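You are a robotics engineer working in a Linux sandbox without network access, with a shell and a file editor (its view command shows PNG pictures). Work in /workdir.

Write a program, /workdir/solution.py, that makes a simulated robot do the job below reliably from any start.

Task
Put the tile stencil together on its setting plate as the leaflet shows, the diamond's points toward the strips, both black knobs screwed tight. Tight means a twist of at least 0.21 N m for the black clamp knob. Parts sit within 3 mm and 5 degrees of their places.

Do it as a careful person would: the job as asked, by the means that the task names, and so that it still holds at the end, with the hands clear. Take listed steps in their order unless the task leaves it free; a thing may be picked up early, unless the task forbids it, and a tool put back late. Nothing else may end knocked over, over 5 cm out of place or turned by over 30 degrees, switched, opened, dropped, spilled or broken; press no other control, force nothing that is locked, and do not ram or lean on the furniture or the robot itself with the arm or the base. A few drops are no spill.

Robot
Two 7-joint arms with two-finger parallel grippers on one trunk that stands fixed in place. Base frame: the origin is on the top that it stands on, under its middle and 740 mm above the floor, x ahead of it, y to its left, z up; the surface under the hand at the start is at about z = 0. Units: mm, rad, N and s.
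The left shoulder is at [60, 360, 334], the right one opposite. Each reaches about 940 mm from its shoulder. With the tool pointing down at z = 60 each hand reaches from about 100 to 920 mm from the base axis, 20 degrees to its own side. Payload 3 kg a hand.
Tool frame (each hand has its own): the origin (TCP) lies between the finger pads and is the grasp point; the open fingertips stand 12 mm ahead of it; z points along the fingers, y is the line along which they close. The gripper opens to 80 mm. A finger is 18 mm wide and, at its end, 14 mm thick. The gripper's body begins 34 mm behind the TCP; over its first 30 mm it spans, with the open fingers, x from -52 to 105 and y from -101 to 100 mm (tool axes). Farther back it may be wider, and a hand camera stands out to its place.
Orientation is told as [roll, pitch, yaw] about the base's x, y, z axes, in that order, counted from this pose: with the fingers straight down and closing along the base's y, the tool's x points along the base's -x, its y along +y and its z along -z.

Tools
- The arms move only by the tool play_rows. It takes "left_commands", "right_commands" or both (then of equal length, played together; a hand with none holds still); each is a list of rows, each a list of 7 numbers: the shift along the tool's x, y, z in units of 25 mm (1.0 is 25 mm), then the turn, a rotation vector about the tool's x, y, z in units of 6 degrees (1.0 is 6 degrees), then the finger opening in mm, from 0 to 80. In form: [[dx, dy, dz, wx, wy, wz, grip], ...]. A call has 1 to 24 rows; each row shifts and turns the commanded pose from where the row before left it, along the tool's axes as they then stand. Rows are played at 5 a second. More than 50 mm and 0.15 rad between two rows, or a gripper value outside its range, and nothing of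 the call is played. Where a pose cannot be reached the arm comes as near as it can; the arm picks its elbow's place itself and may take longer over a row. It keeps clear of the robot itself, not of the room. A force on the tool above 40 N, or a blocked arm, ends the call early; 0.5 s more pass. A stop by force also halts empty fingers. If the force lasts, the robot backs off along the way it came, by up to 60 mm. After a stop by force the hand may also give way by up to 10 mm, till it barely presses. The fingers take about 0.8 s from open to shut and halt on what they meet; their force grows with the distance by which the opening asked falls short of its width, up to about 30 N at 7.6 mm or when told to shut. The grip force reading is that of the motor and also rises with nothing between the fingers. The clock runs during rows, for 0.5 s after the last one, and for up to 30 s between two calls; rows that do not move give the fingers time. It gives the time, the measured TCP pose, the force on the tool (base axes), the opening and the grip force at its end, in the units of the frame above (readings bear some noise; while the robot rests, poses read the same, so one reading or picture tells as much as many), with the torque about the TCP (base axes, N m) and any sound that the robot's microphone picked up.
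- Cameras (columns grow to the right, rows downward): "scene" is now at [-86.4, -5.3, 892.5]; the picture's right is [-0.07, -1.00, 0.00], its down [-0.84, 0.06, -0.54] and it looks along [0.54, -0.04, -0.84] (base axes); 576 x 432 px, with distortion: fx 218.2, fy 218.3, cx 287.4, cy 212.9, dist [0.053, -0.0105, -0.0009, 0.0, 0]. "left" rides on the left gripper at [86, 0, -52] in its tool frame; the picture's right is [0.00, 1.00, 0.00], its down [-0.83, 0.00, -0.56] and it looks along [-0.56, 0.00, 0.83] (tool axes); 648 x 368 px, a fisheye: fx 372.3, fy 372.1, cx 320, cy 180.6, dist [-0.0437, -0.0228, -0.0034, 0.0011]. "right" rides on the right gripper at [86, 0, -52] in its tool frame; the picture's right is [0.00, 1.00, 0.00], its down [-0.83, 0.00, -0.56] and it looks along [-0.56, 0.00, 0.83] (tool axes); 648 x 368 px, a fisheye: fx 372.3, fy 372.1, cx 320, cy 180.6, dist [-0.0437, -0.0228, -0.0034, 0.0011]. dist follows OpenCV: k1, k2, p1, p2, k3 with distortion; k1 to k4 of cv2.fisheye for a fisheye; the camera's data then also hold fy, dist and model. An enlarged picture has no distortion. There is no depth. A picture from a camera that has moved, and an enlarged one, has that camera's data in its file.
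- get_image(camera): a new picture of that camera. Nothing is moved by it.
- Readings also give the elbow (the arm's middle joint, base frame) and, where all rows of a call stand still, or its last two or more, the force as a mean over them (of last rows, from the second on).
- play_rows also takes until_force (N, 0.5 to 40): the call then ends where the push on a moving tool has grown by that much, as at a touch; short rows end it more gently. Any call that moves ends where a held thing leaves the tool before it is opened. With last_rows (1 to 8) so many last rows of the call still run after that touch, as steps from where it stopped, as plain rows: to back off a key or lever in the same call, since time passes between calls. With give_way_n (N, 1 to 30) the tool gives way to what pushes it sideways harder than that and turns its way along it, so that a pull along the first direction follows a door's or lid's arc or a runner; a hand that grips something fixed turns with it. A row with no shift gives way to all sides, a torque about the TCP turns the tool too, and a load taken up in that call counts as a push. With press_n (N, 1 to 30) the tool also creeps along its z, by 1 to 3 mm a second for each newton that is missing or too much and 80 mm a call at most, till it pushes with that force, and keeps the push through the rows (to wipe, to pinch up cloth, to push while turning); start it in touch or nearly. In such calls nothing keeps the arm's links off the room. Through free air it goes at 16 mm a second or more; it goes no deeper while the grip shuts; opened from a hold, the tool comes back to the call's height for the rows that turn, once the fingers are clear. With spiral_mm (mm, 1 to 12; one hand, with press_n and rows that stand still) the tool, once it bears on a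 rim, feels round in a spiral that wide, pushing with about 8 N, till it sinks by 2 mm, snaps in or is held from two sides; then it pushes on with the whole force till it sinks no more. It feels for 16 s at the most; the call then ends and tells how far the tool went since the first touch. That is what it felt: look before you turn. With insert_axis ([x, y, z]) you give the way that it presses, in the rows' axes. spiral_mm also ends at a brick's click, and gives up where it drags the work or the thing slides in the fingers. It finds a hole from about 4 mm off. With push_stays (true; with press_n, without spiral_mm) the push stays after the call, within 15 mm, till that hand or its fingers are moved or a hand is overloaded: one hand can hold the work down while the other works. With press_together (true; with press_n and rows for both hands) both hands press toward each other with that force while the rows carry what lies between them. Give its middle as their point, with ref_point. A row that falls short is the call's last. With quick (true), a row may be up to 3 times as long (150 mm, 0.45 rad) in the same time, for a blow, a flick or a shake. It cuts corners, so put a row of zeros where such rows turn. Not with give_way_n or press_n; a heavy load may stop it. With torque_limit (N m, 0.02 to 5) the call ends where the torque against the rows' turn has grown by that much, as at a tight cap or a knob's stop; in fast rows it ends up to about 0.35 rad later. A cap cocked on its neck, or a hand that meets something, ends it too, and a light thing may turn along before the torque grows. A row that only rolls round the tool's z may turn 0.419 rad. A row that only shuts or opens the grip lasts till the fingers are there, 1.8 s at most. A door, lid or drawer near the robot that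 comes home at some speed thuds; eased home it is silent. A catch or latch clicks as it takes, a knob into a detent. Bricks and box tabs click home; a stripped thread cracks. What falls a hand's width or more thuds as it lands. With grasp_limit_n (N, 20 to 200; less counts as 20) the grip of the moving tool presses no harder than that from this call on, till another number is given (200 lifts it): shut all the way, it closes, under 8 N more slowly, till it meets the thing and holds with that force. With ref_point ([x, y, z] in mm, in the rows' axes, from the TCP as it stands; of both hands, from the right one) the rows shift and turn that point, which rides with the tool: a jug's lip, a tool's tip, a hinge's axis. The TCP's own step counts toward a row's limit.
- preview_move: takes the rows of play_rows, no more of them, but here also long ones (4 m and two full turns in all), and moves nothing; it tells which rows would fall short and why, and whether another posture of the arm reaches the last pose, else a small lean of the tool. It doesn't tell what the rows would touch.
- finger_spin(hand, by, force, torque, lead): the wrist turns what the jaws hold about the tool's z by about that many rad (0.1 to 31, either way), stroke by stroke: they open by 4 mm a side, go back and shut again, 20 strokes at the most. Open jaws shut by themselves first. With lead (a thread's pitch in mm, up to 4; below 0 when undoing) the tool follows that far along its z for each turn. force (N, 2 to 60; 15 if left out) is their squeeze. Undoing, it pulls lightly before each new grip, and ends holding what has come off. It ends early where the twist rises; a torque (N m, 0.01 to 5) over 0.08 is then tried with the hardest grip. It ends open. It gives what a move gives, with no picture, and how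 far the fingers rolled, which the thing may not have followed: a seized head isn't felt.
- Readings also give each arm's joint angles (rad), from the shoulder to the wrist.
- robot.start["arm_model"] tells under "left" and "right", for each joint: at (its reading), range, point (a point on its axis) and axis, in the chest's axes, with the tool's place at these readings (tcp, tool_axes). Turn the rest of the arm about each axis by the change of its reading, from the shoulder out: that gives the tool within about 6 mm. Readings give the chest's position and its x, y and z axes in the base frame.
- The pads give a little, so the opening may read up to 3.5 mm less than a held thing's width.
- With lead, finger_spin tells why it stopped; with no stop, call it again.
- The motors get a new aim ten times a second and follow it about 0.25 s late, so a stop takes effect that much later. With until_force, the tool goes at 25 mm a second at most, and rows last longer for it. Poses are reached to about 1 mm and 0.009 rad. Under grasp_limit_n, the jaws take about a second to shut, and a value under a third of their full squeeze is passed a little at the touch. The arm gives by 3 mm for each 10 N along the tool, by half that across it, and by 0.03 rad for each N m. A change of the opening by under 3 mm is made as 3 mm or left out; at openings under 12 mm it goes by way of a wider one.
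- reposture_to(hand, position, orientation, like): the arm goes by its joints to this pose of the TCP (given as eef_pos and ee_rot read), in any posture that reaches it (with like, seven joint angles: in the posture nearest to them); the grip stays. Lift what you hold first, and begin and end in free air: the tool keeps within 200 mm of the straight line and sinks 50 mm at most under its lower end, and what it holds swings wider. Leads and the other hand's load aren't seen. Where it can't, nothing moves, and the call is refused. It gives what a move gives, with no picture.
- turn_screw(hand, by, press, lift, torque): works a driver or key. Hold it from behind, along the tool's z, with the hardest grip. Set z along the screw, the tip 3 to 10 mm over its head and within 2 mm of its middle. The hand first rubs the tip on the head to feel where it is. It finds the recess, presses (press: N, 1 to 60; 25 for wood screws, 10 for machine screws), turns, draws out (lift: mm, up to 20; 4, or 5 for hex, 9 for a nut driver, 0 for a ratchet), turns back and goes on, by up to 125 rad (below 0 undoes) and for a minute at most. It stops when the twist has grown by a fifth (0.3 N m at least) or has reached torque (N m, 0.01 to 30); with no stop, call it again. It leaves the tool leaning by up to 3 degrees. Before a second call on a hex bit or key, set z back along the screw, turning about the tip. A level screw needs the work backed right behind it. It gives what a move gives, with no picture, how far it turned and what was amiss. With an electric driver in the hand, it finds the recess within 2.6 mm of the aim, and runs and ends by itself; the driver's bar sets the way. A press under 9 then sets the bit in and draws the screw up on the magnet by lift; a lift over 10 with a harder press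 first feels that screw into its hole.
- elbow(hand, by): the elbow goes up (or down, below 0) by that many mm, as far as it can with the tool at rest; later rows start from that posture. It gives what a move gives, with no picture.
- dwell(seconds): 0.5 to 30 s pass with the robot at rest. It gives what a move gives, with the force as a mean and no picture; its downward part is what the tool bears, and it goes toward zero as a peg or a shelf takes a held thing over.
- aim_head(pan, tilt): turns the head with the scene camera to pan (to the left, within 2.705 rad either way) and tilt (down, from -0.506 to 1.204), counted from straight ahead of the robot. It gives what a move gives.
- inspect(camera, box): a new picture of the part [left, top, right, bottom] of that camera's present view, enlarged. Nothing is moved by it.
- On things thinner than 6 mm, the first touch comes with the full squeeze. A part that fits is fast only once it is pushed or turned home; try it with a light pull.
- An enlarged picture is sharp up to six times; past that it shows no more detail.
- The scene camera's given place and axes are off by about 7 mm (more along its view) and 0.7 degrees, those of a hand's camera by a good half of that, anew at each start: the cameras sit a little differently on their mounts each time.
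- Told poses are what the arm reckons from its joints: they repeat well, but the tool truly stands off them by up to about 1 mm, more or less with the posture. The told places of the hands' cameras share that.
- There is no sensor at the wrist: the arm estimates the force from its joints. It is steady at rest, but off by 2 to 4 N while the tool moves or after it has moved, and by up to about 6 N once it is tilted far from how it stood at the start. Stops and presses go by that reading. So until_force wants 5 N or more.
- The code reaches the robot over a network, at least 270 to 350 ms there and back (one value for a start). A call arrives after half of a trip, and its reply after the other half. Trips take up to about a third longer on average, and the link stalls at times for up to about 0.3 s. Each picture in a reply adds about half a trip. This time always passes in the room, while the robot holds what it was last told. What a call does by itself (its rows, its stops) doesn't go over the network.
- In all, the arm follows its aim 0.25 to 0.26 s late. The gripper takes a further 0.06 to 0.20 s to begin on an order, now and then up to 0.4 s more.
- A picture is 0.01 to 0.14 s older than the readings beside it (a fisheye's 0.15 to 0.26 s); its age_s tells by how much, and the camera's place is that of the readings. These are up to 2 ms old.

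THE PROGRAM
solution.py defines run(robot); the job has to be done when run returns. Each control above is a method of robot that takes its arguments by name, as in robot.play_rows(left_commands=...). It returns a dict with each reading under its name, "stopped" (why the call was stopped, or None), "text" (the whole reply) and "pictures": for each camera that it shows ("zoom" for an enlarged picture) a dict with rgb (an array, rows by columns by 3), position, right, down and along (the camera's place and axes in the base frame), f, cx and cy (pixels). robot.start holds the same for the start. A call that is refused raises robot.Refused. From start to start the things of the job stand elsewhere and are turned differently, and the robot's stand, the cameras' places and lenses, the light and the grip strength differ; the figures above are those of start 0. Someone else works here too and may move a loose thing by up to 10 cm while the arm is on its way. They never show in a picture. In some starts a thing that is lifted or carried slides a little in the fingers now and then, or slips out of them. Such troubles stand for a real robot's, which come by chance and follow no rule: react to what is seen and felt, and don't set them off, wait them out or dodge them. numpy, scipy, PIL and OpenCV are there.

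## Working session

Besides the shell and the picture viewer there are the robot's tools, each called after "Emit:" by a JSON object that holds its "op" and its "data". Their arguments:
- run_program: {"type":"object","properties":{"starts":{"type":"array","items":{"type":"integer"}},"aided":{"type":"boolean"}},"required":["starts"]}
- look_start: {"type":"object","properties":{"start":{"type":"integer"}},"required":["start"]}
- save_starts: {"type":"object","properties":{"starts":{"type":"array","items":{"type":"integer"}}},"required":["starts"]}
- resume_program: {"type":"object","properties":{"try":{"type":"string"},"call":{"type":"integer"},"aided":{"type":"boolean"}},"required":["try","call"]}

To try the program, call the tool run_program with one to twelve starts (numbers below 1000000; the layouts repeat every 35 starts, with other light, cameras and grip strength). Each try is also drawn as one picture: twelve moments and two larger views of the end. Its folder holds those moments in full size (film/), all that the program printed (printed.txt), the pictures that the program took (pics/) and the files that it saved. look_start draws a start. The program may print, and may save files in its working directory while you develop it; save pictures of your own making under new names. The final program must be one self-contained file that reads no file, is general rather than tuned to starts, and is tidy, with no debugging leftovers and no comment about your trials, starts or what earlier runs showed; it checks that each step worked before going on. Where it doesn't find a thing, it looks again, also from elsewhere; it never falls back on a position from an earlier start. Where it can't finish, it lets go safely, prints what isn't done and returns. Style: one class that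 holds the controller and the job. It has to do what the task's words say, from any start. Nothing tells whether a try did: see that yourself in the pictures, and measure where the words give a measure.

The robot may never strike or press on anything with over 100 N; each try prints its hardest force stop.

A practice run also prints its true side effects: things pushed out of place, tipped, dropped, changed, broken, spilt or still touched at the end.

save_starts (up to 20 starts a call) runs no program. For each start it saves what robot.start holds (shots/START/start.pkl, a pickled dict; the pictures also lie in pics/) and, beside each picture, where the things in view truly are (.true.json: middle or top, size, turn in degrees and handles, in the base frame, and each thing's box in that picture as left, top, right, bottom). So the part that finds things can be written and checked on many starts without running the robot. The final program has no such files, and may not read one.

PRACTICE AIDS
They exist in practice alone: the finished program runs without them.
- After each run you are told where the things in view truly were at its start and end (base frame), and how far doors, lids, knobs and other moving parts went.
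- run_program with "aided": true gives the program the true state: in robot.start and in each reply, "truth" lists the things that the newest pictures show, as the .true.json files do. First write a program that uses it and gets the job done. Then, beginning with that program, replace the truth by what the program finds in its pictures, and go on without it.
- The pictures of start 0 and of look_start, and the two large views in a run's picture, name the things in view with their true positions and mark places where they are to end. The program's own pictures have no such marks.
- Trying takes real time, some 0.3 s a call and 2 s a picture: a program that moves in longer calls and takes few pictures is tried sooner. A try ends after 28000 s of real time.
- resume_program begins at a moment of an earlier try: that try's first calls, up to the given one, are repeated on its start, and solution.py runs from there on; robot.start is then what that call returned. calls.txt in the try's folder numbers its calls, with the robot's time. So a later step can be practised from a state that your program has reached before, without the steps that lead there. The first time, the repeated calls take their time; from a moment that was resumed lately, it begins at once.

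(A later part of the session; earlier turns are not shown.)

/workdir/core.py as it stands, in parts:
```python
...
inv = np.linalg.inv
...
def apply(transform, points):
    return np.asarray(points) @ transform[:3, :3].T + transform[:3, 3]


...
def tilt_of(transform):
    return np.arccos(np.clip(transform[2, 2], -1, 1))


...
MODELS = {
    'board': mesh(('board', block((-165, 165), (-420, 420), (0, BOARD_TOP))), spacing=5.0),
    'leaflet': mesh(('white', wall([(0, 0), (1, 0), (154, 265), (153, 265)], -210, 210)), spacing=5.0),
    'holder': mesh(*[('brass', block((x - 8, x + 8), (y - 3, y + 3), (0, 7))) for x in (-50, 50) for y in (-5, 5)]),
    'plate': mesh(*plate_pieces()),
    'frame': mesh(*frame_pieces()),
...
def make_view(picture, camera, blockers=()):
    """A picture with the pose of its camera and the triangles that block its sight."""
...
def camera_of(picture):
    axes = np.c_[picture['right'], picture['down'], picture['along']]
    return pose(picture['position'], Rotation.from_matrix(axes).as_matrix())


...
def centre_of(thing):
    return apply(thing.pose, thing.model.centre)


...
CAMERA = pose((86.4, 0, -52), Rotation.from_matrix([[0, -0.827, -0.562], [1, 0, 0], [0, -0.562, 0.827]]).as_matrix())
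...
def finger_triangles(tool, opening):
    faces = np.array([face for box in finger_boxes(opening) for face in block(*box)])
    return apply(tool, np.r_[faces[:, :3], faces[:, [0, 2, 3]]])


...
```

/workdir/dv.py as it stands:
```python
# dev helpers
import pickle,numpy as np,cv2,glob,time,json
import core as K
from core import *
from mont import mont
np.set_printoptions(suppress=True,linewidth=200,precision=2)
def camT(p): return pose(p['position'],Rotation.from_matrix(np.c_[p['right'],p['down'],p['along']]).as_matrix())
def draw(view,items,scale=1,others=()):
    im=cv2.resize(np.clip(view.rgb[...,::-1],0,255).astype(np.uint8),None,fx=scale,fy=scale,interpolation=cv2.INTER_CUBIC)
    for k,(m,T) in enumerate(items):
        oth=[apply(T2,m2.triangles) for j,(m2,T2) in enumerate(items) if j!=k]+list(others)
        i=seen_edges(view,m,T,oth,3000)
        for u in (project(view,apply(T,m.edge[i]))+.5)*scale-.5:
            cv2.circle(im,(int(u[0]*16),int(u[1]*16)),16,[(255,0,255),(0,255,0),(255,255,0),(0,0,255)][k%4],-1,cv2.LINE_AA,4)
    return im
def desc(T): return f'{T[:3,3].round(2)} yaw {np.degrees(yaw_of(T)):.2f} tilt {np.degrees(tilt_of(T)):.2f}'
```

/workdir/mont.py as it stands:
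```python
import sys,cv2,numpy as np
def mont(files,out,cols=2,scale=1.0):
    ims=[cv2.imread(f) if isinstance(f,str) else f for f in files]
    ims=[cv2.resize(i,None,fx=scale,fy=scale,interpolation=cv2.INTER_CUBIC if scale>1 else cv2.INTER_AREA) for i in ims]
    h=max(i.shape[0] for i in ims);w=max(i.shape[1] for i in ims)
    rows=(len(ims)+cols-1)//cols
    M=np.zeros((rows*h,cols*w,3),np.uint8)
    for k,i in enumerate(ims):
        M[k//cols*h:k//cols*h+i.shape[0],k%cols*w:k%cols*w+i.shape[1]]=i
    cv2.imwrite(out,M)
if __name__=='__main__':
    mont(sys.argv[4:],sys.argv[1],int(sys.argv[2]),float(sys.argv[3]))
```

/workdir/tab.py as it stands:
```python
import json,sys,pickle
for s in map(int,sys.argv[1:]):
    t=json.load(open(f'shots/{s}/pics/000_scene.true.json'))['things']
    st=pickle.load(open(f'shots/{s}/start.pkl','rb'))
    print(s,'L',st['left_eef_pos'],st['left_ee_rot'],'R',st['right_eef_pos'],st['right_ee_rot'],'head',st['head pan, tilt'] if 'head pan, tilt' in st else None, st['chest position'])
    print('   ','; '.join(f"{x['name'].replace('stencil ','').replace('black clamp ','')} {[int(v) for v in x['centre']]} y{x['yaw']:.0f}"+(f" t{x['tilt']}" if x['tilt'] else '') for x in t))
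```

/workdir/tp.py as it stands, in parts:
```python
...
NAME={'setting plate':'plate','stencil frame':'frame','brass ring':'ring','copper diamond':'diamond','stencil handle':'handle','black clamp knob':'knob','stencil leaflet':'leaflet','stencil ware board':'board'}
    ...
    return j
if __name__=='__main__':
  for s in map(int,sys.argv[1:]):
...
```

View /workdir/runs/012_start4/film.png

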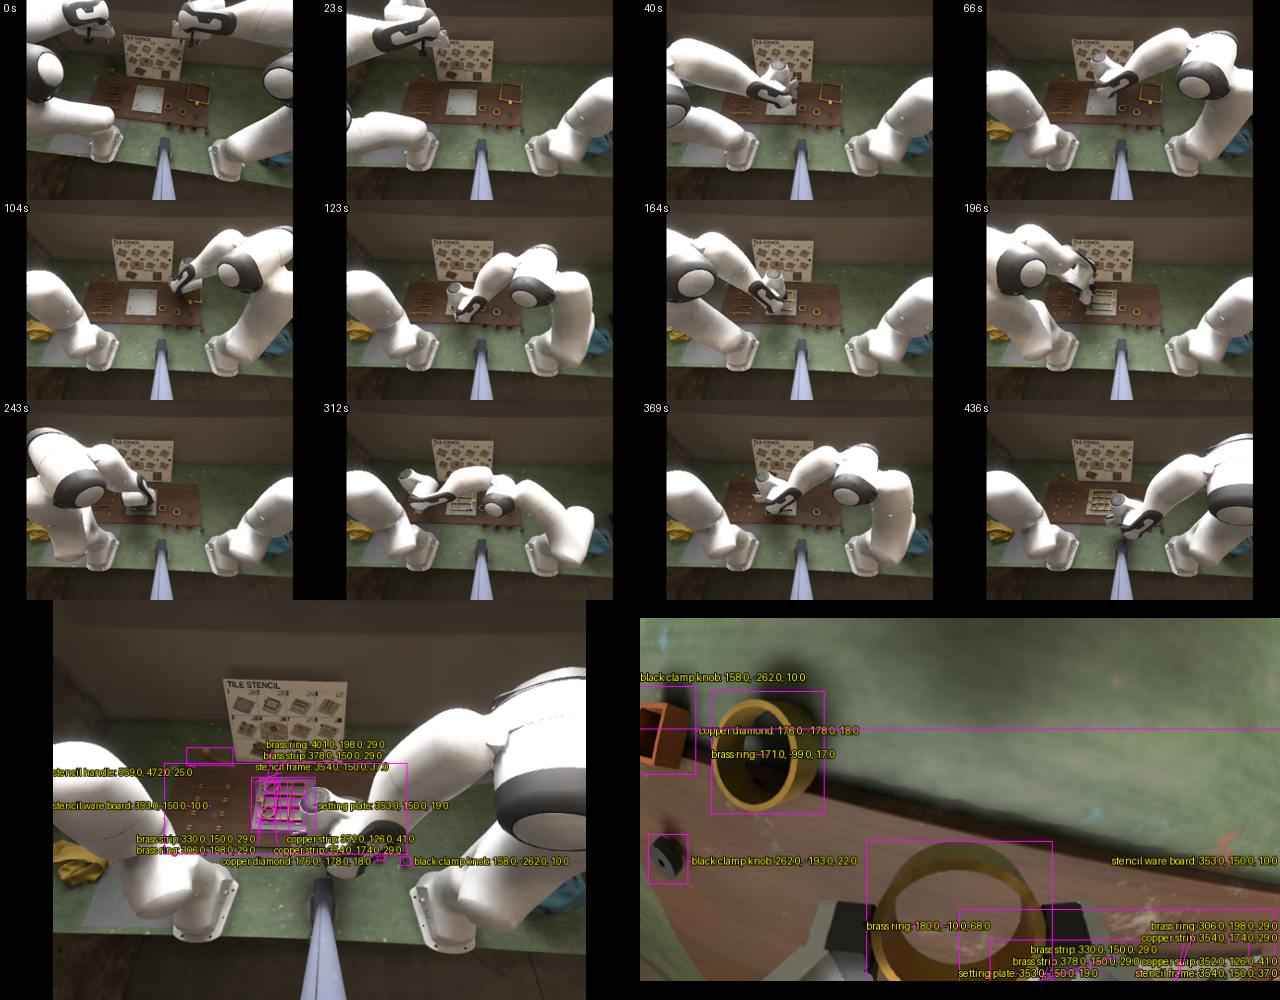

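```bash
cd /workdir; cat runs/012_start4/log.txt | cut -c1-210 | grep -v "^ *[0-9.]* *look" | sed -n 20,140p
```

```text
  62.6      travel right (412.9,36.4,175.8 y-62.6 t162.8) -> True  
  65.7      travel right (370.8,117.6,149.0 y-62.6 t180.0) -> True  
  70.1      travel right (348.8,142.2,125.7 y-119.9 t174.3) -> True  
  74.6      travel right (236.0,94.0,133.4 y-154.3 t151.4) -> True  
  78.8      travel right (318.7,163.5,149.0 y159.9 t180.0) -> True  
  81.9      travel right (232.8,195.0,175.8 y159.9 t162.8) -> True  
  81.9   = calibrate  -> None mount [-1.39  2.3   6.97] [ 0.55  4.06 -3.89] plate (353.7,149.6,12.0 y-0.1 t0.0) [3.4s]
  81.9 = find_bench  -> view  [6.1s]
  81.9  take_stock view -> None board(354.2,149.9,0.0 y-0.0 t0.0); plate(353.7,149.6,12.0 y-0.1 t0.0); leaflet(540.6,149.7,1.2 y0.5 t1.4); frame(434.7,-206.8,12.8 y-8.6 t0.6); handle(561.1,472.5,-0.1 y72.8 t0.5
  81.9 install frame [4..(0.0,0.0,6.0 y-90.0 t0.0)]
  81.9   approach frame [4..(0.0,0.0,6.0 y-90.0 t0.0)]
 100.9      travel right (445.0,-133.9,103.3 y171.4 t179.4) [(445.5,-134.4,28.3 y171.4 t179.4)] -> True  
 100.9      observe frame(434.7,-206.8,12.8 y-8.6 t0.6) view12 25 -> True frame(434.5,-206.1,12.2 y-8.4 t0.2) 
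 100.9   = approach  -> plan[right frame(434.5,-206.1,12.2 y-8.4 t0.2) tool(445.2,-133.8,28.1 y171.6 t179.8) lean 0 rest None]  
 100.9   take plan[right frame(434.5,-206.1,12.2 y-8.4 t0.2) tool(445.2,-133.8,28.1 y171.6 t179.8) lean 0 rest None]
 106.5      feel right (445.2,-133.8,28.1 y171.6 t179.8) -> 0.00 at(445.2,-133.8,28.1 y171.6 t179.8) F[0.1, -1.7, 0.6] 
 108.4      set_grip right 0.00 -> 3.90  
 110.8      measure_hold right view13 -> None hold(0.4,-73.0,15.0 y-179.9 t179.6) world(433.7,-206.2,61.3 y-8.4 t0.5) met 0.11 col 0.05 sh 0.47 
 110.8   insert right [4..(0.0,0.0,6.0 y-90.0 t0.0)]
 116.8      travel right (280.6,150.0,60.6 y-90.0 t179.6) [(280.6,150.0,32.6 y-90.0 t179.6)] -> True  
 116.8      measure_hold right view14 -> None hold(0.4,-73.0,15.1 y-179.9 t179.6) world(353.3,149.5,46.4 y89.9 t0.6) met 0.18 col 0.07 sh 0.33 
 116.8      measure_base plate(353.7,149.6,12.0 y-0.1 t0.0) view14 right -> None plate(353.7,149.6,12.4 y-0.1 t0.1) met 0.66 col 0.91 sh 0.53 
 120.1      measure_hold right view15 -> None hold(0.5,-73.0,15.1 y-179.9 t179.6) world(353.3,149.2,28.3 y89.9 t0.1) met 0.36 col 0.27 sh 0.10 
 120.1      measure_base plate(353.7,149.6,12.4 y-0.1 t0.1) view15 right -> None plate(353.6,149.4,12.2 y0.0 t0.1) met 0.66 col 0.87 sh 0.45 
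 123.1      feel right (280.5,149.7,32.7 y-89.9 t179.6) -> 0.00 at(280.5,149.7,32.7 y-89.9 t179.6) F[-0.7, -1.1, -1.4] 
 123.1   = insert  -> (0.0,0.0,6.0 y90.0 t0.0)  [2.1s]
 124.7    set_grip right 16 -> 16.00  
 128.0    measure_base plate(353.6,149.4,12.2 y0.0 t0.1) view16 -> None plate(353.8,149.8,12.1 y0.0 t0.1) met 0.62 col 0.91 sh 0.56 
 128.0    check_seated frame(353.6,149.4,18.2 y90.0 t0.1) (0.0,0.0,6.0 y90.0 t0.0) view16 -> None  
 128.0 install brass strip [(0.0,24.0,0.0 y0.0 t0.0),(0.0,24.0,0.0 y180.0 t0.0)]
 128.0   approach brass strip [(0.0,24.0,0.0 y0.0 t0.0),(0.0,24.0,0.0 y180.0 t0.0)]
 138.8      reposture right [-2.3 -0.2  0.   1.   0.   1.8  0. ] -> True  
 144.3      reposture left [ 0.2  -0.45  0.    2.4   0.    1.19  0.2 ] -> True  
 148.5      travel left (414.3,412.4,110.0 y90.8 t178.4) [(413.5,414.3,35.0 y90.8 t178.4)] -> True  
 148.5      observe brass strip(413.3,414.8,13.5 y-89.2 t1.6) view17 25 -> True brass strip(413.8,418.4,15.9 y-90.2 t1.3) 
 148.5      observe handle(561.1,472.5,-0.1 y72.8 t0.5) view17 15 -> True handle(560.4,472.3,-0.2 y72.5 t0.1) 
 148.5      observe brass strip(248.2,414.9,12.1 y-90.2 t1.7) view17 15 -> True brass strip(248.4,416.0,12.2 y-90.3 t0.2) 
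 148.5      observe copper strip(359.2,415.1,12.4 y-89.8 t0.9) view17 15 -> True copper strip(358.8,416.3,13.3 y-90.7 t1.4) 
 148.5      observe copper strip(304.3,414.9,12.2 y90.1 t0.9) view17 15 -> True copper strip(303.4,415.8,12.1 y89.7 t0.2) 
 148.5   = approach  -> plan[left brass strip(413.8,418.4,15.9 y-90.2 t1.3) tool(413.7,417.9,37.4 y89.8 t178.7) lean 0 rest None]  [2.1s]
 148.5   take plan[left brass strip(413.8,418.4,15.9 y-90.2 t1.3) tool(413.7,417.9,37.4 y89.8 t178.7) lean 0 rest None]
 155.3      feel left (413.7,417.9,37.4 y89.8 t178.7) -> 0.00 at(413.7,417.9,37.4 y89.8 t178.7) F[-0.8, -1.0, -0.1] 
 157.1      set_grip left 0.00 -> 2.40  
 159.6      measure_hold left view18 -> None hold(-2.7,0.1,24.2 y-179.8 t178.7) world(414.4,414.7,62.4 y-90.5 t0.3) met 0.76 col 1.00 sh 0.60 
 159.6   insert left [(0.0,24.0,0.0 y0.0 t0.0),(0.0,24.0,0.0 y180.0 t0.0)]
 163.9      travel left (329.6,151.9,84.7 y90.0 t178.6) [(329.6,151.9,42.7 y90.0 t178.6)] -> True  
 163.9      measure_hold left view19 -> None hold(-3.0,0.3,24.3 y-179.9 t178.6) world(330.0,149.8,60.4 y-90.2 t0.7) met 0.77 col 0.88 sh 0.60 
 163.9      measure_base frame(354.0,149.6,18.4 y89.8 t0.1) view19 left -> None frame(354.4,151.0,18.8 y89.8 t0.1) met 0.74 col 0.91 sh 0.65 
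 166.3      measure_hold left view20 -> None hold(-2.8,0.2,24.3 y-179.9 t178.8) world(330.3,151.5,43.6 y-90.2 t0.5) met 0.71 col 0.90 sh 0.60 
 166.3      measure_base frame(354.4,151.0,18.8 y89.8 t0.1) view20 left -> None frame(354.3,150.9,18.8 y89.8 t0.1) met 0.74 col 0.92 sh 0.62 
 168.7      measure_hold left view21 -> None hold(-2.8,0.2,24.3 y-179.9 t178.8) world(330.3,150.8,43.2 y-90.1 t0.1) met 0.72 col 0.89 sh 0.60 
 168.7      measure_base frame(354.3,150.9,18.8 y89.8 t0.1) view21 left -> None frame(354.3,150.8,18.7 y89.8 t0.0) met 0.74 col 0.92 sh 0.61 
 171.5      feel left (329.9,153.2,43.0 y89.9 t178.8) -> 0.00 at(329.9,153.2,43.0 y89.9 t178.8) F[-4.0, 0.8, -1.8] 
 171.5   = insert  -> (0.0,24.0,0.0 y180.0 t0.0)  
 173.1    set_grip left 15 -> 15.50  
 176.4    measure_base frame(354.3,150.8,18.7 y89.8 t0.0) view22 -> None frame(354.4,150.6,18.7 y89.8 t0.1) met 0.73 col 0.89 sh 0.76 
 176.4    check_seated brass strip(330.3,150.9,18.7 y-90.2 t0.0) (0.0,24.0,0.0 y180.0 t0.0) view22 -> None  
 176.4 install brass strip [(0.0,-24.0,0.0 y0.0 t0.0),(0.0,-24.0,0.0 y180.0 t0.0)]
 176.4   approach brass strip [(0.0,-24.0,0.0 y0.0 t0.0),(0.0,-24.0,0.0 y180.0 t0.0)]
 181.7      travel left (249.1,507.4,102.0 y89.8 t149.9) [(248.8,469.8,37.1 y89.8 t149.9)] -> True  
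 181.7      observe brass strip(248.4,416.0,12.2 y-90.3 t0.2) view23 25 -> True brass strip(248.8,415.3,12.1 y-90.1 t0.3) 
 181.7      observe copper strip(358.8,416.3,13.3 y-90.7 t1.4) view23 15 -> True copper strip(359.7,414.5,12.1 y90.0 t1.0) 
 181.7      observe copper strip(303.4,415.8,12.1 y89.7 t0.2) view23 15 -> True copper strip(303.8,415.6,12.2 y89.7 t0.4) 
 181.7   = approach  -> plan[left brass strip(248.8,415.3,12.1 y-90.1 t0.3) tool(248.8,469.1,37.0 y89.7 t149.9) lean -30 rest None]  [1.4s]
 181.7   take plan[left brass strip(248.8,415.3,12.1 y-90.1 t0.3) tool(248.8,469.1,37.0 y89.7 t149.9) lean -30 rest None]
 188.0      feel left (248.8,469.1,37.0 y89.7 t149.9) -> 0.00 at(248.8,469.1,37.0 y89.7 t149.9) F[-1.8, -0.4, 1.0] 
 189.6      set_grip left 0.00 -> 2.60  
 192.1      measure_hold left view24 -> None hold(-33.0,0.0,47.1 y-179.8 t149.9) world(248.7,435.1,57.3 y-90.6 t0.2) met 0.84 col 0.81 sh 0.52 
 192.1   insert left [(0.0,-24.0,0.0 y0.0 t0.0),(0.0,-24.0,0.0 y180.0 t0.0)]
 196.2      travel left (378.3,202.7,85.0 y89.9 t150.0) [(378.3,202.7,43.0 y89.9 t150.0)] -> True  
 196.2      measure_hold left view25 -> None hold(-32.9,0.1,48.2 y-179.8 t149.3) world(378.9,150.4,58.9 y-89.9 t0.9) met 0.17 col 0.58 sh 0.56 
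 196.2      measure_base frame(354.4,150.6,18.7 y89.8 t0.1) view25 left -> None frame(354.5,151.5,18.3 y89.8 t0.1) met 0.68 col 0.94 sh 0.79 
 199.1      measure_hold left view26 -> None hold(-31.6,-0.0,53.8 y-179.7 t145.2) world(378.5,149.2,37.0 y-90.5 t4.1) met 0.60 col 0.71 sh 0.51 
 199.1      measure_base frame(354.5,151.5,18.3 y89.8 t0.1) view26 left -> None frame(354.4,151.4,18.6 y89.8 t0.2) met 0.68 col 0.94 sh 0.65 
 202.0      measure_hold left view27 -> None hold(-31.4,0.1,52.4 y-179.8 t146.0) world(378.6,152.7,44.4 y-90.1 t1.0) met 0.78 col 0.88 sh 0.48 
 202.0      measure_base frame(354.4,151.4,18.6 y89.8 t0.2) view27 left -> None frame(354.3,151.7,18.4 y89.8 t0.1) met 0.64 col 0.91 sh 0.67 
 204.4      measure_hold left view28 -> None hold(-33.6,0.0,46.4 y-179.8 t150.7) world(378.4,153.3,49.6 y-90.2 t4.8) met 0.86 col 0.75 sh 0.53 
 204.4      measure_base frame(354.3,151.7,18.4 y89.8 t0.1) view28 left -> None frame(354.2,151.7,18.3 y89.8 t0.2) met 0.64 col 0.92 sh 0.67 
 206.8      measure_hold left view29 -> None hold(-31.2,0.1,46.4 y-179.8 t149.8) world(378.3,153.3,41.3 y-90.1 t1.2) met 0.54 col 0.50 sh 0.50 
 206.8      measure_base frame(354.2,151.7,18.3 y89.8 t0.2) view29 left -> None frame(354.4,151.5,18.3 y89.8 t0.1) met 0.65 col 0.92 sh 0.63 
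 211.9      feel left (378.3,201.8,42.7 y89.8 t149.8) -> 0.00 at(378.3,201.8,42.7 y89.8 t149.8) F[-3.4, 0.5, 2.7] 
 211.9   = insert  -> (0.0,-24.0,0.0 y180.0 t0.0)  [1.8s]
 213.7    set_grip left 15 -> 15.50  
 216.8    measure_base frame(354.4,151.5,18.3 y89.8 t0.1) view30 -> None frame(354.1,151.2,18.1 y89.7 t0.1) met 0.64 col 0.92 sh 0.80 
 216.8    check_seated brass strip(378.4,151.4,18.3 y-90.2 t0.1) (0.0,-24.0,0.0 y180.0 t0.0) view30 -> None  
 216.8 install copper strip [(24.0,0.0,0.0 y90.0 t0.0),(24.0,0.0,0.0 y-90.0 t0.0)]
 216.8   approach copper strip [(24.0,0.0,0.0 y90.0 t0.0),(24.0,0.0,0.0 y-90.0 t0.0)]
 220.3      travel left (358.0,435.7,105.8 y89.8 t165.1) [(359.3,416.4,33.4 y89.8 t165.1)] -> True  
 220.3      observe copper strip(359.7,414.5,12.1 y90.0 t1.0) view31 25 -> True copper strip(358.4,436.2,11.8 y89.7 t5.3) 
 220.3      observe copper strip(303.8,415.6,12.2 y89.7 t0.4) view31 15 -> True copper strip(303.7,416.0,12.6 y89.5 t0.6) 
 220.3   = approach  -> plan[left copper strip(358.4,436.2,11.8 y89.7 t5.3) tool(358.8,434.3,33.2 y89.7 t174.7) lean 0 rest None]  
 220.3   take plan[left copper strip(358.4,436.2,11.8 y89.7 t5.3) tool(358.8,434.3,33.2 y89.7 t174.7) lean 0 rest None]
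 226.0      feel left (358.8,434.3,33.2 y89.7 t174.7) -> 0.00 at(358.8,434.3,33.2 y89.7 t174.7) F[-2.2, 0.0, -0.8] 
 227.8      set_grip left 0.00 -> 2.70  
 230.3      measure_hold left view32 -> None hold(-0.9,-0.3,22.6 y0.2 t170.3) world(358.9,432.4,59.2 y89.6 t15.0) met 0.52 col 0.74 sh 0.68 
 230.3   insert left [(24.0,0.0,0.0 y90.0 t0.0),(24.0,0.0,0.0 y-90.0 t0.0)]
 236.2      travel left (358.8,175.4,82.3 y-0.3 t170.4) [(358.8,175.4,40.3 y-0.3 t170.4)] -> True  
 236.2      measure_hold left view33 -> None hold(-5.1,-0.3,22.3 y0.1 t178.5) world(350.0,175.3,61.6 y-0.5 t9.8) met 0.58 col 0.79 sh 0.60 
 236.2      measure_base frame(354.1,151.2,18.1 y89.7 t0.1) view33 left -> None frame(354.6,150.5,18.6 y89.8 t0.1) met 0.67 col 0.95 sh 0.67 
 238.6      measure_hold left view34 -> None hold(-5.5,-0.3,21.1 y0.2 t175.9) world(354.0,174.8,44.5 y-0.2 t3.5) met 0.59 col 0.84 sh 0.58 
 238.6      measure_base frame(354.6,150.5,18.6 y89.8 t0.1) view34 left -> None frame(354.6,150.4,18.7 y89.8 t0.1) met 0.66 col 0.91 sh 0.63 
 241.0      measure_hold left view35 -> None hold(-6.3,-0.3,19.6 y0.1 t174.8) world(354.0,174.6,44.5 y-0.3 t1.0) met 0.58 col 0.83 sh 0.57 
 241.0      measure_base frame(354.6,150.4,18.7 y89.8 t0.1) view35 left -> None frame(354.5,150.4,18.5 y89.8 t0.1) met 0.67 col 0.93 sh 0.61 
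 243.4      measure_hold left view36 -> None hold(-7.2,-0.3,20.0 y0.2 t175.4) world(353.9,173.6,43.2 y-0.3 t0.6) met 0.60 col 0.82 sh 0.57 
 243.4      measure_base frame(354.5,150.4,18.5 y89.8 t0.1) view36 left -> None frame(354.3,150.4,18.7 y89.8 t0.0) met 0.67 col 0.92 sh 0.59 
 245.8      measure_hold left view37 -> None hold(-6.9,-0.3,20.1 y0.2 t176.7) world(355.1,174.6,42.9 y-0.4 t1.5) met 0.59 col 0.82 sh 0.58 
 245.8      measure_base frame(354.3,150.4,18.7 y89.8 t0.0) view37 left -> None frame(354.7,150.4,18.5 y89.8 t0.1) met 0.67 col 0.92 sh 0.58 
 245.8     # 136 play_rows stopped in row 5 (left hand): the force on the tool changed by as much as was asked; the commanded pose now lies on the row's line, as far along as the tool got |  [("left joints allo
 248.3      feel left (360.6,174.6,38.9 y0.1 t176.6) -> 12.19 at(360.0,174.4,51.1 y0.3 t176.3) F[-3.2, -0.4, 1.5] 
 250.2      measure_hold left view38 -> None hold(-15.2,0.3,25.7 y0.2 t172.3) world(347.1,173.8,36.6 y-0.1 t10.9) met 0.59 col 0.78 sh 0.63 
 250.2      measure_base frame(354.7,150.4,18.5 y89.8 t0.1) view38 left -> None frame(354.7,150.1,18.7 y89.9 t0.1) met 0.67 col 0.91 sh 0.60 
 253.4      measure_hold left view39 -> None hold(-17.8,0.2,25.6 y0.2 t176.4) world(352.0,174.4,43.1 y-0.3 t3.8) met 0.68 col 0.94 sh 0.55 
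 253.4      measure_base frame(354.7,150.1,18.7 y89.9 t0.1) view39 left -> None frame(354.7,150.0,18.6 y89.9 t0.0) met 0.63 col 0.96 sh 0.62 
 255.8      measure_hold left view40 -> None hold(-17.0,0.2,24.7 y0.2 t178.6) world(355.7,174.7,44.0 y0.1 t2.1) met 0.65 col 0.93 sh 0.55 
 255.8      measure_base frame(354.7,150.0,18.6 y89.9 t0.0) view40 left -> None frame(354.6,150.1,18.6 y89.9 t0.1) met 0.66 col 0.94 sh 0.61 
 258.2      measure_hold left view41 -> None hold(-17.6,0.2,24.1 y0.2 t179.6) world(354.3,173.7,43.9 y-0.3 t1.1) met 0.64 col 0.93 sh 0.54 
 258.2      measure_base frame(354.6,150.1,18.6 y89.9 t0.1) view41 left -> None frame(354.8,150.2,18.7 y89.9 t0.1) met 0.66 col 0.93 sh 0.61 
 260.6      measure_hold left view42 -> None hold(-17.7,0.1,23.9 y0.2 t179.8) world(354.7,174.3,43.3 y0.2 t0.2) met 0.64 col 0.94 sh 0.54 
 260.6      measure_base frame(354.8,150.2,18.7 y89.9 t0.1) view42 left -> None frame(354.5,150.1,18.6 y89.9 t0.1) met 0.67 col 0.93 sh 0.59 
 260.6     # 147 play_rows stopped in row 6 (left hand): the force on the tool changed by as much as was asked; the commanded pose now lies on the row's line, as far along as the tool got |  [("left joints allo
 263.3      feel left (372.3,174.4,42.4 y0.1 t179.8) -> 9.66 at(372.4,174.1,52.1 y0.3 t179.5) F[-1.2, -1.0, -1.1] 
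```

```bash
cd /workdir; cat > lk.py <<'E'
# view logged looks: python3 lk.py run out cols scale n...
from dv import *
import sys
def load(run,n):
    d=pickle.load(open(glob.glob(f'/workdir/runs/{run:03d}*/look{n:03d}.pkl')[0],'rb'))
    a=d['arms'][d['hand']];told=camera_of(d['pic']);tool=told@inv(CAMERA)
    v=make_view(d['pic'],told@a['mount'],[finger_triangles(tool,d['opening'])]);v.tool=tool
    d['view']=v;d['arm']=a
    d['T']=[Record(kind=k,model=MODELS[k],pose=(tool@a['hold'] if i==a['load'] else p),placed=pl) for i,(k,p,pl) in enumerate(d['things'])]
    d['load']=d['T'][a['load']] if a['load'] is not None else None
    return Record(**d)
if __name__=='__main__':
    run,out,cols,scale=int(sys.argv[1]),sys.argv[2],int(sys.argv[3]),float(sys.argv[4]);ims=[]
    for n in sys.argv[5:]:
        over=n.endswith('o');d=load(run,int(n.rstrip('o')))
        im=draw(d.view,[(t.model,t.pose) for t in d.T if t.kind not in('board','leaflet')] if over else [],scale,d.view.blockers)
        if not over: im=cv2.resize(d.pic['rgb'][...,::-1],None,fx=scale,fy=scale,interpolation=cv2.INTER_AREA if scale<1 else cv2.INTER_CUBIC)
        cv2.putText(im,n,(4,14),0,.5,(255,255,255),1);ims.append(im)
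    while len(ims)%cols: ims.append(ims[0]*0)
    cv2.imwrite(f'v/{out}.png',np.vstack([np.hstack(ims[i:i+cols]) for i in range(0,len(ims),cols)]))
E
python3 lk.py 12 a 2 1 13 15 17 21 24 27 31 33
```

```text
(no output)
```

View /workdir/v/a.png

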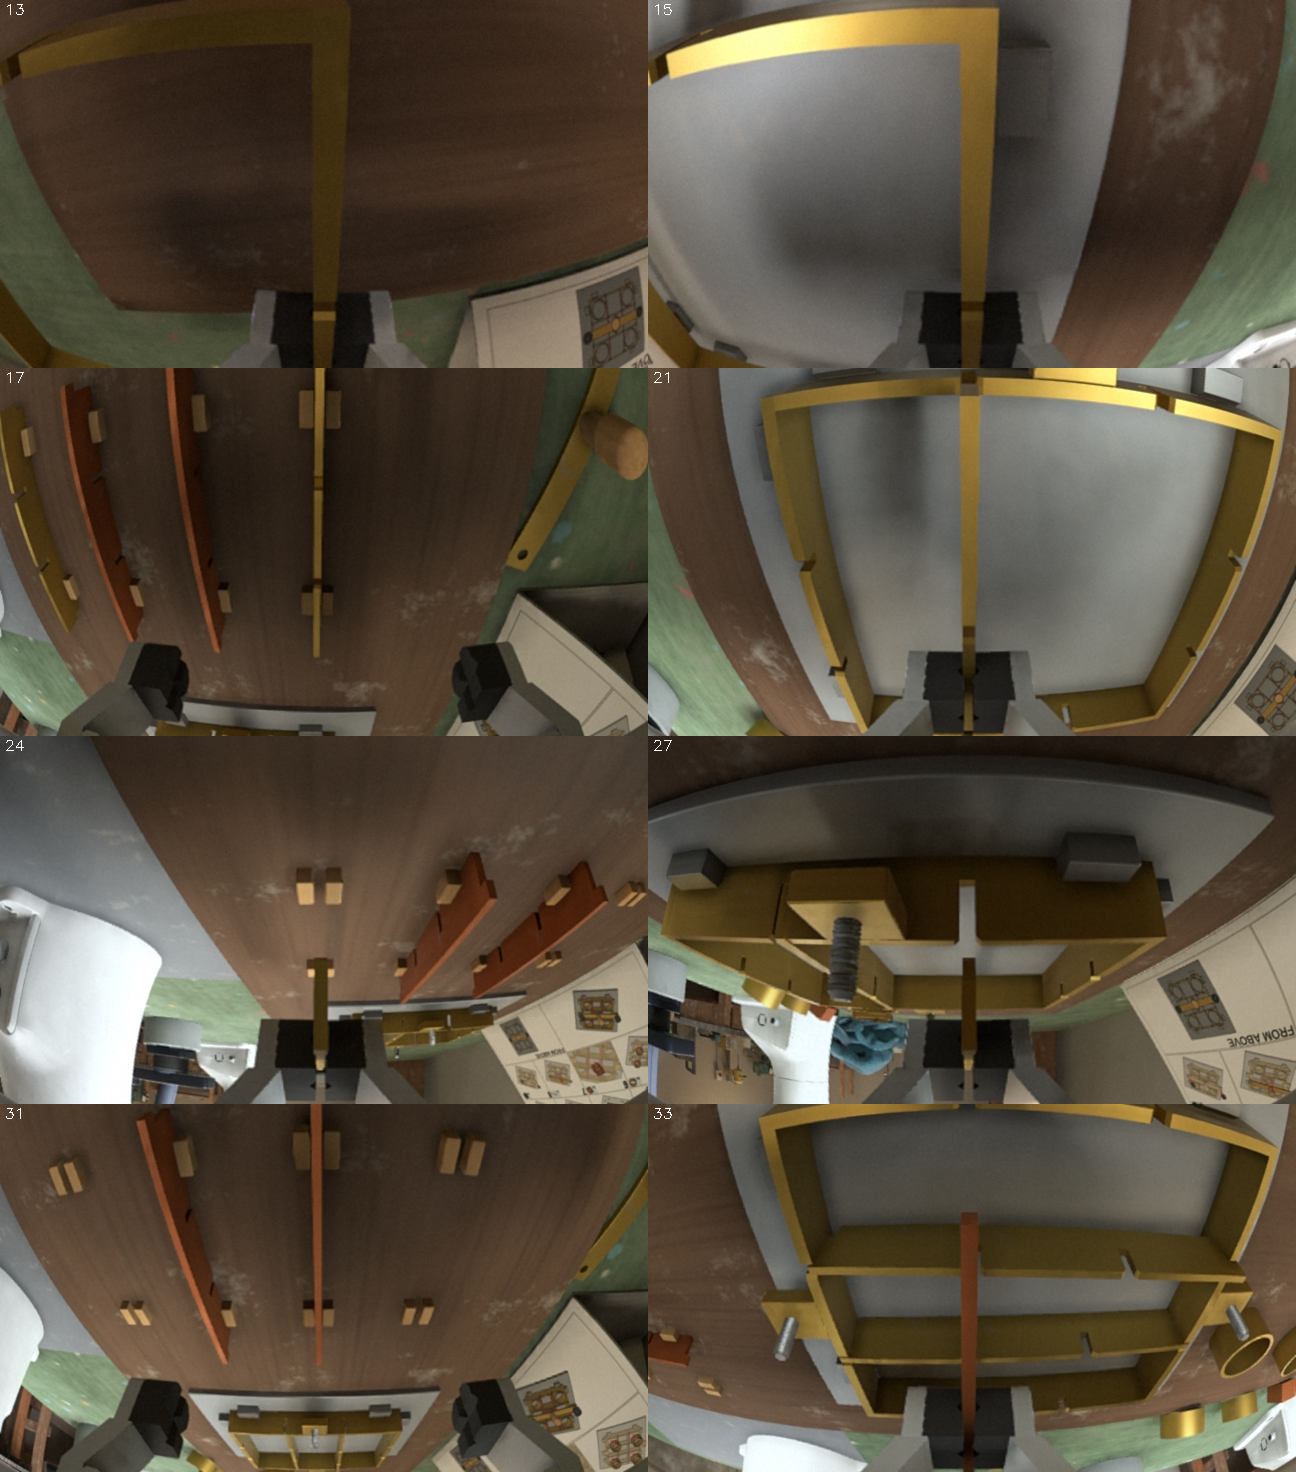

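```bash
cd /workdir; cat runs/012_start4/log.txt | cut -c1-190 | grep -v "^ *[0-9.]* *look\|measure_base\|set_grip" | sed -n '/^ 263.3/,$p' | head -70; cat > th.py <<'E'
# true vs estimated centre of the load in each look
from lk import *
from tp import NAME
run=int(sys.argv[1])
for f in sorted(glob.glob(f'runs/{run:03d}*/look*.pkl')):
    n=int(f[-7:-4]);d=load(run,n)
    if d.load is None or not d.truth: continue
    c=centre_of(d.load);tr=[t for t in d.truth if NAME.get(t['name'],t['name'])==d.load.kind]
    if not tr: print(n,d.load.kind,'not in truth');continue
    t=min(tr,key=lambda t:norm(t['centre']-c))
    print(n,d.load.kind[:6],'true in tool',apply(inv(d.view.tool),t['centre']).round(1),'est',apply(d.arm['hold'],d.load.model.centre).round(1),'tilt',t['tilt'],f'{np.degrees(tilt_of(d.load.pose)):.1f}')
E
python3 th.py 12 | awk 'NR<9 || NR%3==0'
```

```text
 263.3      feel left (372.3,174.4,42.4 y0.1 t179.8) -> 9.66 at(372.4,174.1,52.1 y0.3 t179.5) F[-1.2, -1.0, -1.1] 
 263.3   = insert  -> (24.0,0.0,0.0 y-90.0 t0.0)  [1.6s]
 268.1    check_seated copper strip(354.5,173.8,28.3 y0.1 t0.3) (24.0,0.0,0.0 y-90.0 t0.0) view43 -> None  
 268.1 install copper strip [(-24.0,0.0,0.0 y90.0 t0.0),(-24.0,0.0,0.0 y-90.0 t0.0)]
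 268.1   approach copper strip [(-24.0,0.0,0.0 y90.0 t0.0),(-24.0,0.0,0.0 y-90.0 t0.0)]
 279.0      travel left (304.6,456.5,98.3 y-90.3 t150.5) [(303.9,419.6,33.1 y-90.3 t150.5)] -> True  
 279.0      observe copper strip(303.7,416.0,12.6 y89.5 t0.6) view44 25 -> True copper strip(303.8,391.6,14.9 y-90.1 t2.7) 
 289.3      reposture left [-2.3 -0.2  0.   1.   0.   1.8  0. ] -> True  
 294.4      reposture right [ 0.2  -0.45  0.    2.4   0.    1.19  0.2 ] -> True  
 301.7      travel right (302.8,387.1,111.3 y-90.1 t177.3) [(303.6,390.6,36.4 y-90.1 t177.3)] -> True  
 301.7      observe copper strip(303.8,391.6,14.9 y-90.1 t2.7) view45 25 -> True copper strip(302.9,376.3,15.0 y-90.1 t2.2) 
 301.7   = approach  -> plan[right copper strip(302.9,376.3,15.0 y-90.1 t2.2) tool(303.7,376.5,36.5 y-90.1 t177.8) lean 0 rest None]  [1.3s]
 301.7   take plan[right copper strip(302.9,376.3,15.0 y-90.1 t2.2) tool(303.7,376.5,36.5 y-90.1 t177.8) lean 0 rest None]
 307.4      feel right (303.7,376.5,36.5 y-90.1 t177.8) -> 0.00 at(303.7,376.5,36.5 y-90.1 t177.8) F[-1.7, 0.7, 0.3] 
 311.6      measure_hold right view46 -> None hold(13.0,-0.1,26.6 y-0.6 t160.7) world(305.1,363.6,59.7 y-88.7 t19.8) met 0.50 col 0.63 sh 0.65 [1.0s]
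 311.6   insert right [(-24.0,0.0,0.0 y90.0 t0.0),(-24.0,0.0,0.0 y-90.0 t0.0)]
 318.4      travel right (351.1,126.6,90.1 y-1.0 t160.7) [(351.1,126.6,48.1 y-1.0 t160.7)] -> True  
 318.4      measure_hold right view47 -> None hold(2.5,0.4,31.3 y-0.6 t156.3) world(343.4,126.3,59.2 y-0.1 t4.5) met 0.52 col 0.37 sh 0.37 [1.3s]
 322.3      measure_hold right view48 -> None hold(-10.4,0.3,30.8 y-0.5 t165.3) world(343.3,126.1,48.8 y-0.1 t8.9) met 0.39 col 0.53 sh 0.32 [1.0s]
 325.9      measure_hold right view49 -> None hold(-16.6,0.3,37.4 y-0.6 t158.7) world(346.6,125.7,37.9 y-0.1 t6.6) met 0.22 col 0.18 sh 0.44 [1.0s]
 329.5      measure_hold right view50 -> None hold(-26.8,0.3,38.7 y-0.3 t160.9) world(344.3,125.7,44.7 y-0.3 t2.1) met 0.37 col 0.47 sh 0.49 [1.0s]
 333.2      measure_hold right view51 -> None hold(-31.6,0.4,37.6 y-0.4 t164.6) world(350.3,126.1,45.8 y0.2 t3.8) met 0.56 col 0.92 sh 0.54 
 335.6     # 181 play_rows stopped in row 7 (right hand): the force on the tool changed by as much as was asked; the commanded pose now lies on the row's line, as far along as the tool got |
 338.0      feel right (395.0,125.7,46.1 y-0.4 t164.8) -> 5.52 at(395.2,126.0,51.6 y-0.3 t164.9) F[-2.1, -1.5, -1.2] 
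 338.0   = insert  -> (-24.0,0.0,0.0 y-90.0 t0.0)  [5.2s]
 342.9    check_seated copper strip(354.9,125.9,23.5 y0.1 t0.3) (-24.0,0.0,0.0 y-90.0 t0.0) view52 -> None  
 342.9 install ring [24..(48.2,48.2,0.0 y-15.0 t0.0)]
 342.9   approach ring [24..(48.2,48.2,0.0 y-15.0 t0.0)]
 351.4      travel right (300.5,3.1,112.3 y-62.0 t179.4) [(299.8,2.7,37.3 y-62.0 t179.4)] -> True  
 351.4      observe ring(299.5,2.5,12.3 y-152.0 t0.6) view53 25 -> True ring(299.7,2.6,12.2 y-32.7 t0.4) 
 351.4      observe ring(272.5,-96.3,12.3 y176.2 t0.5) view53 15 -> True ring(272.3,-96.7,12.1 y-46.6 t0.4) 
 351.4   = approach  -> plan[right ring(299.7,2.6,12.2 y-32.7 t0.4) tool(299.5,2.7,37.2 y-62.7 t179.6) lean 0 rest None]  [6.2s]
 351.4   take plan[right ring(299.7,2.6,12.2 y-32.7 t0.4) tool(299.5,2.7,37.2 y-62.7 t179.6) lean 0 rest None]
 358.2      feel right (299.5,2.7,37.2 y-62.7 t179.6) -> 0.00 at(299.5,2.7,37.2 y-62.7 t179.6) F[-0.7, -2.0, 0.3] 
 362.5      measure_hold right view54 -> None hold(0.4,-0.1,25.4 y-30.5 t179.9) world(299.4,2.7,61.1 y-32.2 t0.2) met 0.77 col 0.98 sh 0.95 
 362.5   insert right [24..(48.2,48.2,0.0 y-15.0 t0.0)]
 368.7      travel right (306.7,198.0,85.7 y179.4 t179.9) [(306.7,198.0,54.0 y179.4 t179.9)] -> True  
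 368.7      measure_hold right view55 -> None hold(0.5,-0.1,25.4 y-30.5 t179.8) world(306.1,197.5,60.0 y-149.8 t0.2) met 0.73 col 0.98 sh 0.95 
 371.2      measure_hold right view56 -> None hold(0.4,-0.1,25.4 y-30.6 t179.7) world(305.4,198.5,43.3 y-150.2 t0.2) met 0.67 col 0.94 sh 0.95 
 373.6      measure_hold right view57 -> None hold(0.4,-0.1,25.4 y-30.8 t179.7) world(305.5,197.8,43.1 y-150.0 t0.2) met 0.68 col 0.94 sh 0.95 
 375.9      feel right (305.8,198.1,54.4 y179.2 t179.6) -> 0.00 at(305.8,198.1,54.4 y179.2 t179.6) F[-2.5, -0.6, -0.7] 
 375.9   = insert  -> (48.2,48.2,0.0 y120.0 t0.0)  [1.0s]
 380.6    check_seated ring(305.5,198.0,28.9 y29.7 t0.1) (48.2,48.2,0.0 y120.0 t0.0) view58 -> None  
 380.6 install ring [24..(48.2,-48.2,0.0 y-15.0 t0.0)]
 380.6   approach ring [24..(48.2,-48.2,0.0 y-15.0 t0.0)]
 388.6      travel right (271.8,-96.2,112.1 y178.4 t179.6) [(272.2,-96.6,37.1 y178.4 t179.6)] -> True  
 388.6      observe ring(272.3,-96.7,12.1 y-46.6 t0.4) view59 25 -> True ring(272.5,-96.4,12.2 y-40.8 t0.1) 
 388.6      observe ring(174.3,-101.6,6.4 y-22.2 t17.4) view59 15 -> False ring(174.3,-101.6,6.4 y-22.2 t17.4) 
 388.6      observe knob(261.7,-193.9,12.2 y-150.1 t3.6) view59 15 -> True knob(262.4,-193.9,12.2 y-52.3 t0.8) 
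 388.6   = approach  -> plan[right ring(272.5,-96.4,12.2 y-40.8 t0.1) tool(272.5,-96.3,37.2 y-175.8 t179.9) lean 0 rest None]  [5.8s]
 388.6   take plan[right ring(272.5,-96.4,12.2 y-40.8 t0.1) tool(272.5,-96.3,37.2 y-175.8 t179.9) lean 0 rest None]
 395.6      feel right (272.5,-96.3,37.2 y-175.8 t179.9) -> 0.00 at(272.5,-96.3,37.2 y-175.8 t179.9) F[-2.0, -0.6, 0.0] 
 399.9      measure_hold right view60 -> None hold(0.3,-0.0,24.8 y-134.9 t179.8) world(271.9,-96.1,61.3 y-40.9 t0.1) met 0.77 col 0.99 sh 0.92 
 399.9   insert right [24..(48.2,-48.2,0.0 y-15.0 t0.0)]
 405.3      travel right (402.1,197.8,85.6 y-179.9 t179.8) [(402.1,197.8,54.4 y-179.9 t179.8)] -> True  
 405.3      measure_hold right view61 -> None hold(0.5,-0.1,24.8 y-134.8 t179.8) world(401.5,197.9,60.8 y-44.9 t0.1) met 0.68 col 0.98 sh 0.92 
 407.7      measure_hold right view62 -> None hold(0.4,-0.0,24.8 y-134.9 t179.8) world(402.5,197.4,43.4 y-45.3 t0.5) met 0.68 col 0.91 sh 0.92 
 410.2      measure_hold right view63 -> None hold(0.5,-0.0,24.8 y-134.7 t179.7) world(402.4,197.6,43.2 y-45.1 t0.2) met 0.68 col 0.89 sh 0.92 
 412.4      feel right (402.3,197.8,54.2 y-179.8 t179.6) -> 0.00 at(402.3,197.8,54.2 y-179.8 t179.6) F[-0.3, 0.4, -0.2] 
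 412.4   = insert  -> (48.2,-48.2,0.0 y-135.0 t0.0)  
 417.1    check_seated ring(402.0,197.7,29.4 y18.9 t0.2) (48.2,-48.2,0.0 y-135.0 t0.0) view64 -> None  
 417.1 install ring [24..(-48.2,48.2,0.0 y-15.0 t0.0)]
 417.1   approach ring [24..(-48.2,48.2,0.0 y-15.0 t0.0)]
 423.9      travel right (171.5,-9.0,105.6 y-169.4 t175.1) [(175.2,-14.3,30.9 y-169.4 t175.1)] -> True  
 423.9      observe ring(180.8,-15.2,6.7 y-3.9 t17.6) view65 25 -> True ring(184.4,-15.2,8.2 y-1.8 t26.9) 
 423.9      observe ring(174.3,-101.6,6.4 y-22.2 t17.4) view65 15 -> True ring(175.8,-100.0,6.7 y0.9 t20.3) 
 423.9   = approach  -> plan[right ring(184.4,-15.2,8.2 y-1.8 t26.9) tool(176.7,-14.0,31.2 y-168.8 t172.2) lean 30 rest None]  [4.7s]
 423.9   take plan[right ring(184.4,-15.2,8.2 y-1.8 t26.9) tool(176.7,-14.0,31.2 y-168.8 t172.2) lean 30 rest None]
 430.9      feel right (176.7,-14.0,31.2 y-168.8 t172.2) -> 0.00 at(176.7,-14.0,31.2 y-168.8 t172.2) F[-1.8, -0.9, 0.3] 
 435.2      measure_hold right view66 -> None hold(-8.5,0.1,21.3 y-163.1 t149.5) world(185.3,-10.2,58.5 y-1.7 t27.1) met 0.75 col 0.94 sh 0.74 
13 frame true in tool [  0.  -72.7  -3.6] est [  0. -73.  -3.] tilt 0 0.2
14 frame true in tool [  0.  -72.7  -2.6] est [  0.4 -73.1  -4. ] tilt 1 0.6
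15 frame true in tool [ -0.3 -72.8  -3.6] est [  0.4 -73.1  -3.9] tilt 0 0.1
18 brass  true in tool [-3.2 -0.3 13.6] est [ 0.   0.  10.5] tilt 0 1.4
19 brass  true in tool [-3.6 -0.6 14.7] est [-2.5  0.2 13.2] tilt 0 0.2
20 brass  true in tool [-4.  -0.1 13.8] est [-2.7  0.3 13.3] tilt 0 0.2
21 brass  true in tool [-3.4 -1.  14.5] est [-2.5  0.3 13.3] tilt 0 0.1
24 brass  true in tool [-39.7  -0.6  39.8] est [-39.6   0.   39. ] tilt 0 0.3
25 brass  true in tool [-39.6  -0.7  39.2] est [-38.5   0.   37.6] tilt 0 0.3
28 brass  true in tool [-40.   -0.4  39.4] est [-37.5   0.1  43.3] tilt 4 0.1
33 copper true in tool [-20.4   0.4   9.3] est [-2.7 -0.  11.8] tilt 15 0.3
36 copper true in tool [-20.1   0.6   8. ] est [-5.3 -0.   8.6] tilt 2 0.1
39 copper true in tool [-20.2   0.5   7.9] est [-16.6   0.2  14.8] tilt 13 0.2
42 copper true in tool [-19.5   0.5   8.2] est [-17.7   0.2  13.1] tilt 6 0.2
48 copper true in tool [-39.1  -0.5  13.5] est [-1.9  0.3 21.2] tilt 24 0.1
51 copper true in tool [-39.2  -0.7  13.6] est [-30.3   0.2  28.3] tilt 20 0.2
56 ring true in tool [ 0.8  0.3 14.7] est [ 0.5 -0.1 14.4] tilt 0 0.3
61 ring true in tool [ 1.   0.  13.6] est [ 0.3 -0.1 13.8] tilt 0 0.2
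66 ring true in tool [-2.8  0.2 12.1] est [-3.2 -0.  13.1] tilt 27 26.8
```

```bash
cd /workdir; ls -l --time-style=full-iso runs/012_start4/look001.pkl runs/012_start4/look066.pkl | cut -c30-; ls -ld --time-style=full-iso runs/00[6-9]* runs/01* | cut -c30-; tail -1 runs/012_start4/log.txt; python3 tab.py 22 13 | cut -c1-600; python3 lk.py 12 a 2 1 13o 15o 43o 52o 57o 58o 65o 66o
```

```text
91 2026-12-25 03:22:55.996731564 +0000 runs/012_start4/look001.pkl
01 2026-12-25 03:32:46.359349424 +0000 runs/012_start4/look066.pkl
 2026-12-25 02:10:42.290287383 +0000 runs/006_start24
 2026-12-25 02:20:39.458312571 +0000 runs/007_start24
 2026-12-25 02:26:59.166328586 +0000 runs/008_start0
 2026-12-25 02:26:32.158327447 +0000 runs/008_start13
 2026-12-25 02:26:31.086327402 +0000 runs/008_start17
 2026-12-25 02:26:38.646327721 +0000 runs/008_start23
 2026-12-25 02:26:49.786328191 +0000 runs/008_start24
 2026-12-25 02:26:28.759567085 +0000 runs/008_start3
 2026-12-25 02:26:58.194328545 +0000 runs/008_start4
 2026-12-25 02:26:53.658328354 +0000 runs/008_start9
 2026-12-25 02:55:42.626401279 +0000 runs/009_start24
 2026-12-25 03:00:34.334413583 +0000 runs/010_start24
 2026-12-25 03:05:40.130426481 +0000 runs/011_start24
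 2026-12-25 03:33:23.490496638 +0000 runs/012_start4
 435.2 cpu 60.154217235
22 L [501.9, 425.9, 345.1] [0.0, 0.0, 0.002] R [470.7, -115.6, 356.7] [0.0, 0.0, -0.001] head [0.173, 1.072] [-0.1, 0.0, 334.0]
    setting plate [355, 192, 19] y-168; frame [460, -212, 31] y153; brass strip [248, 415, 23] y-90; copper strip [303, 415, 23] y-90; brass strip [413, 415, 23] y-90; copper strip [358, 415, 23] y-90; brass ring [271, -26, 23] y169; brass ring [303, -92, 23] y-90; brass ring [179, 29, 20] y-100 t30; brass ring [169, -80, 17] y-1 t18; copper diamond [302, -163, 23] y69; handle [525, 436, 36] y-150 t7; knob [236, -266, 22] y-34; knob [208, -180, 22] y42; leaflet [635, 150, 133] y-90
13 L [574.0, 201.0, 341.3] [0.0, 0.0, 0.0] R [420.3, -319.8, 295.3] [0.0, -0.002, 0.0] head [0.052, 1.073] [-0.0, -0.1, 334.0]
    setting plate [399, 46, 19] y-4; frame [428, -215, 31] y-90; brass strip [248, 315, 23] y-90; copper strip [303, 315, 23] y-90; brass strip [413, 315, 23] y-90; copper strip [358, 315, 23] y-90; brass ring [154, -156, 11] y-142; brass ring [303, -192, 23] y-90; brass ring [298, -121, 23] y48; brass ring [245, -217, 23] y-92; copper diamond [307, -276, 23] y-22; handle [544, 347, 35] y10 t6; knob [207, -308, 22] y-104; knob [207, -381, 11] y138 t13; leaflet [635, 50, 133] y-90; ware board [353, 50, 10] y-90
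```

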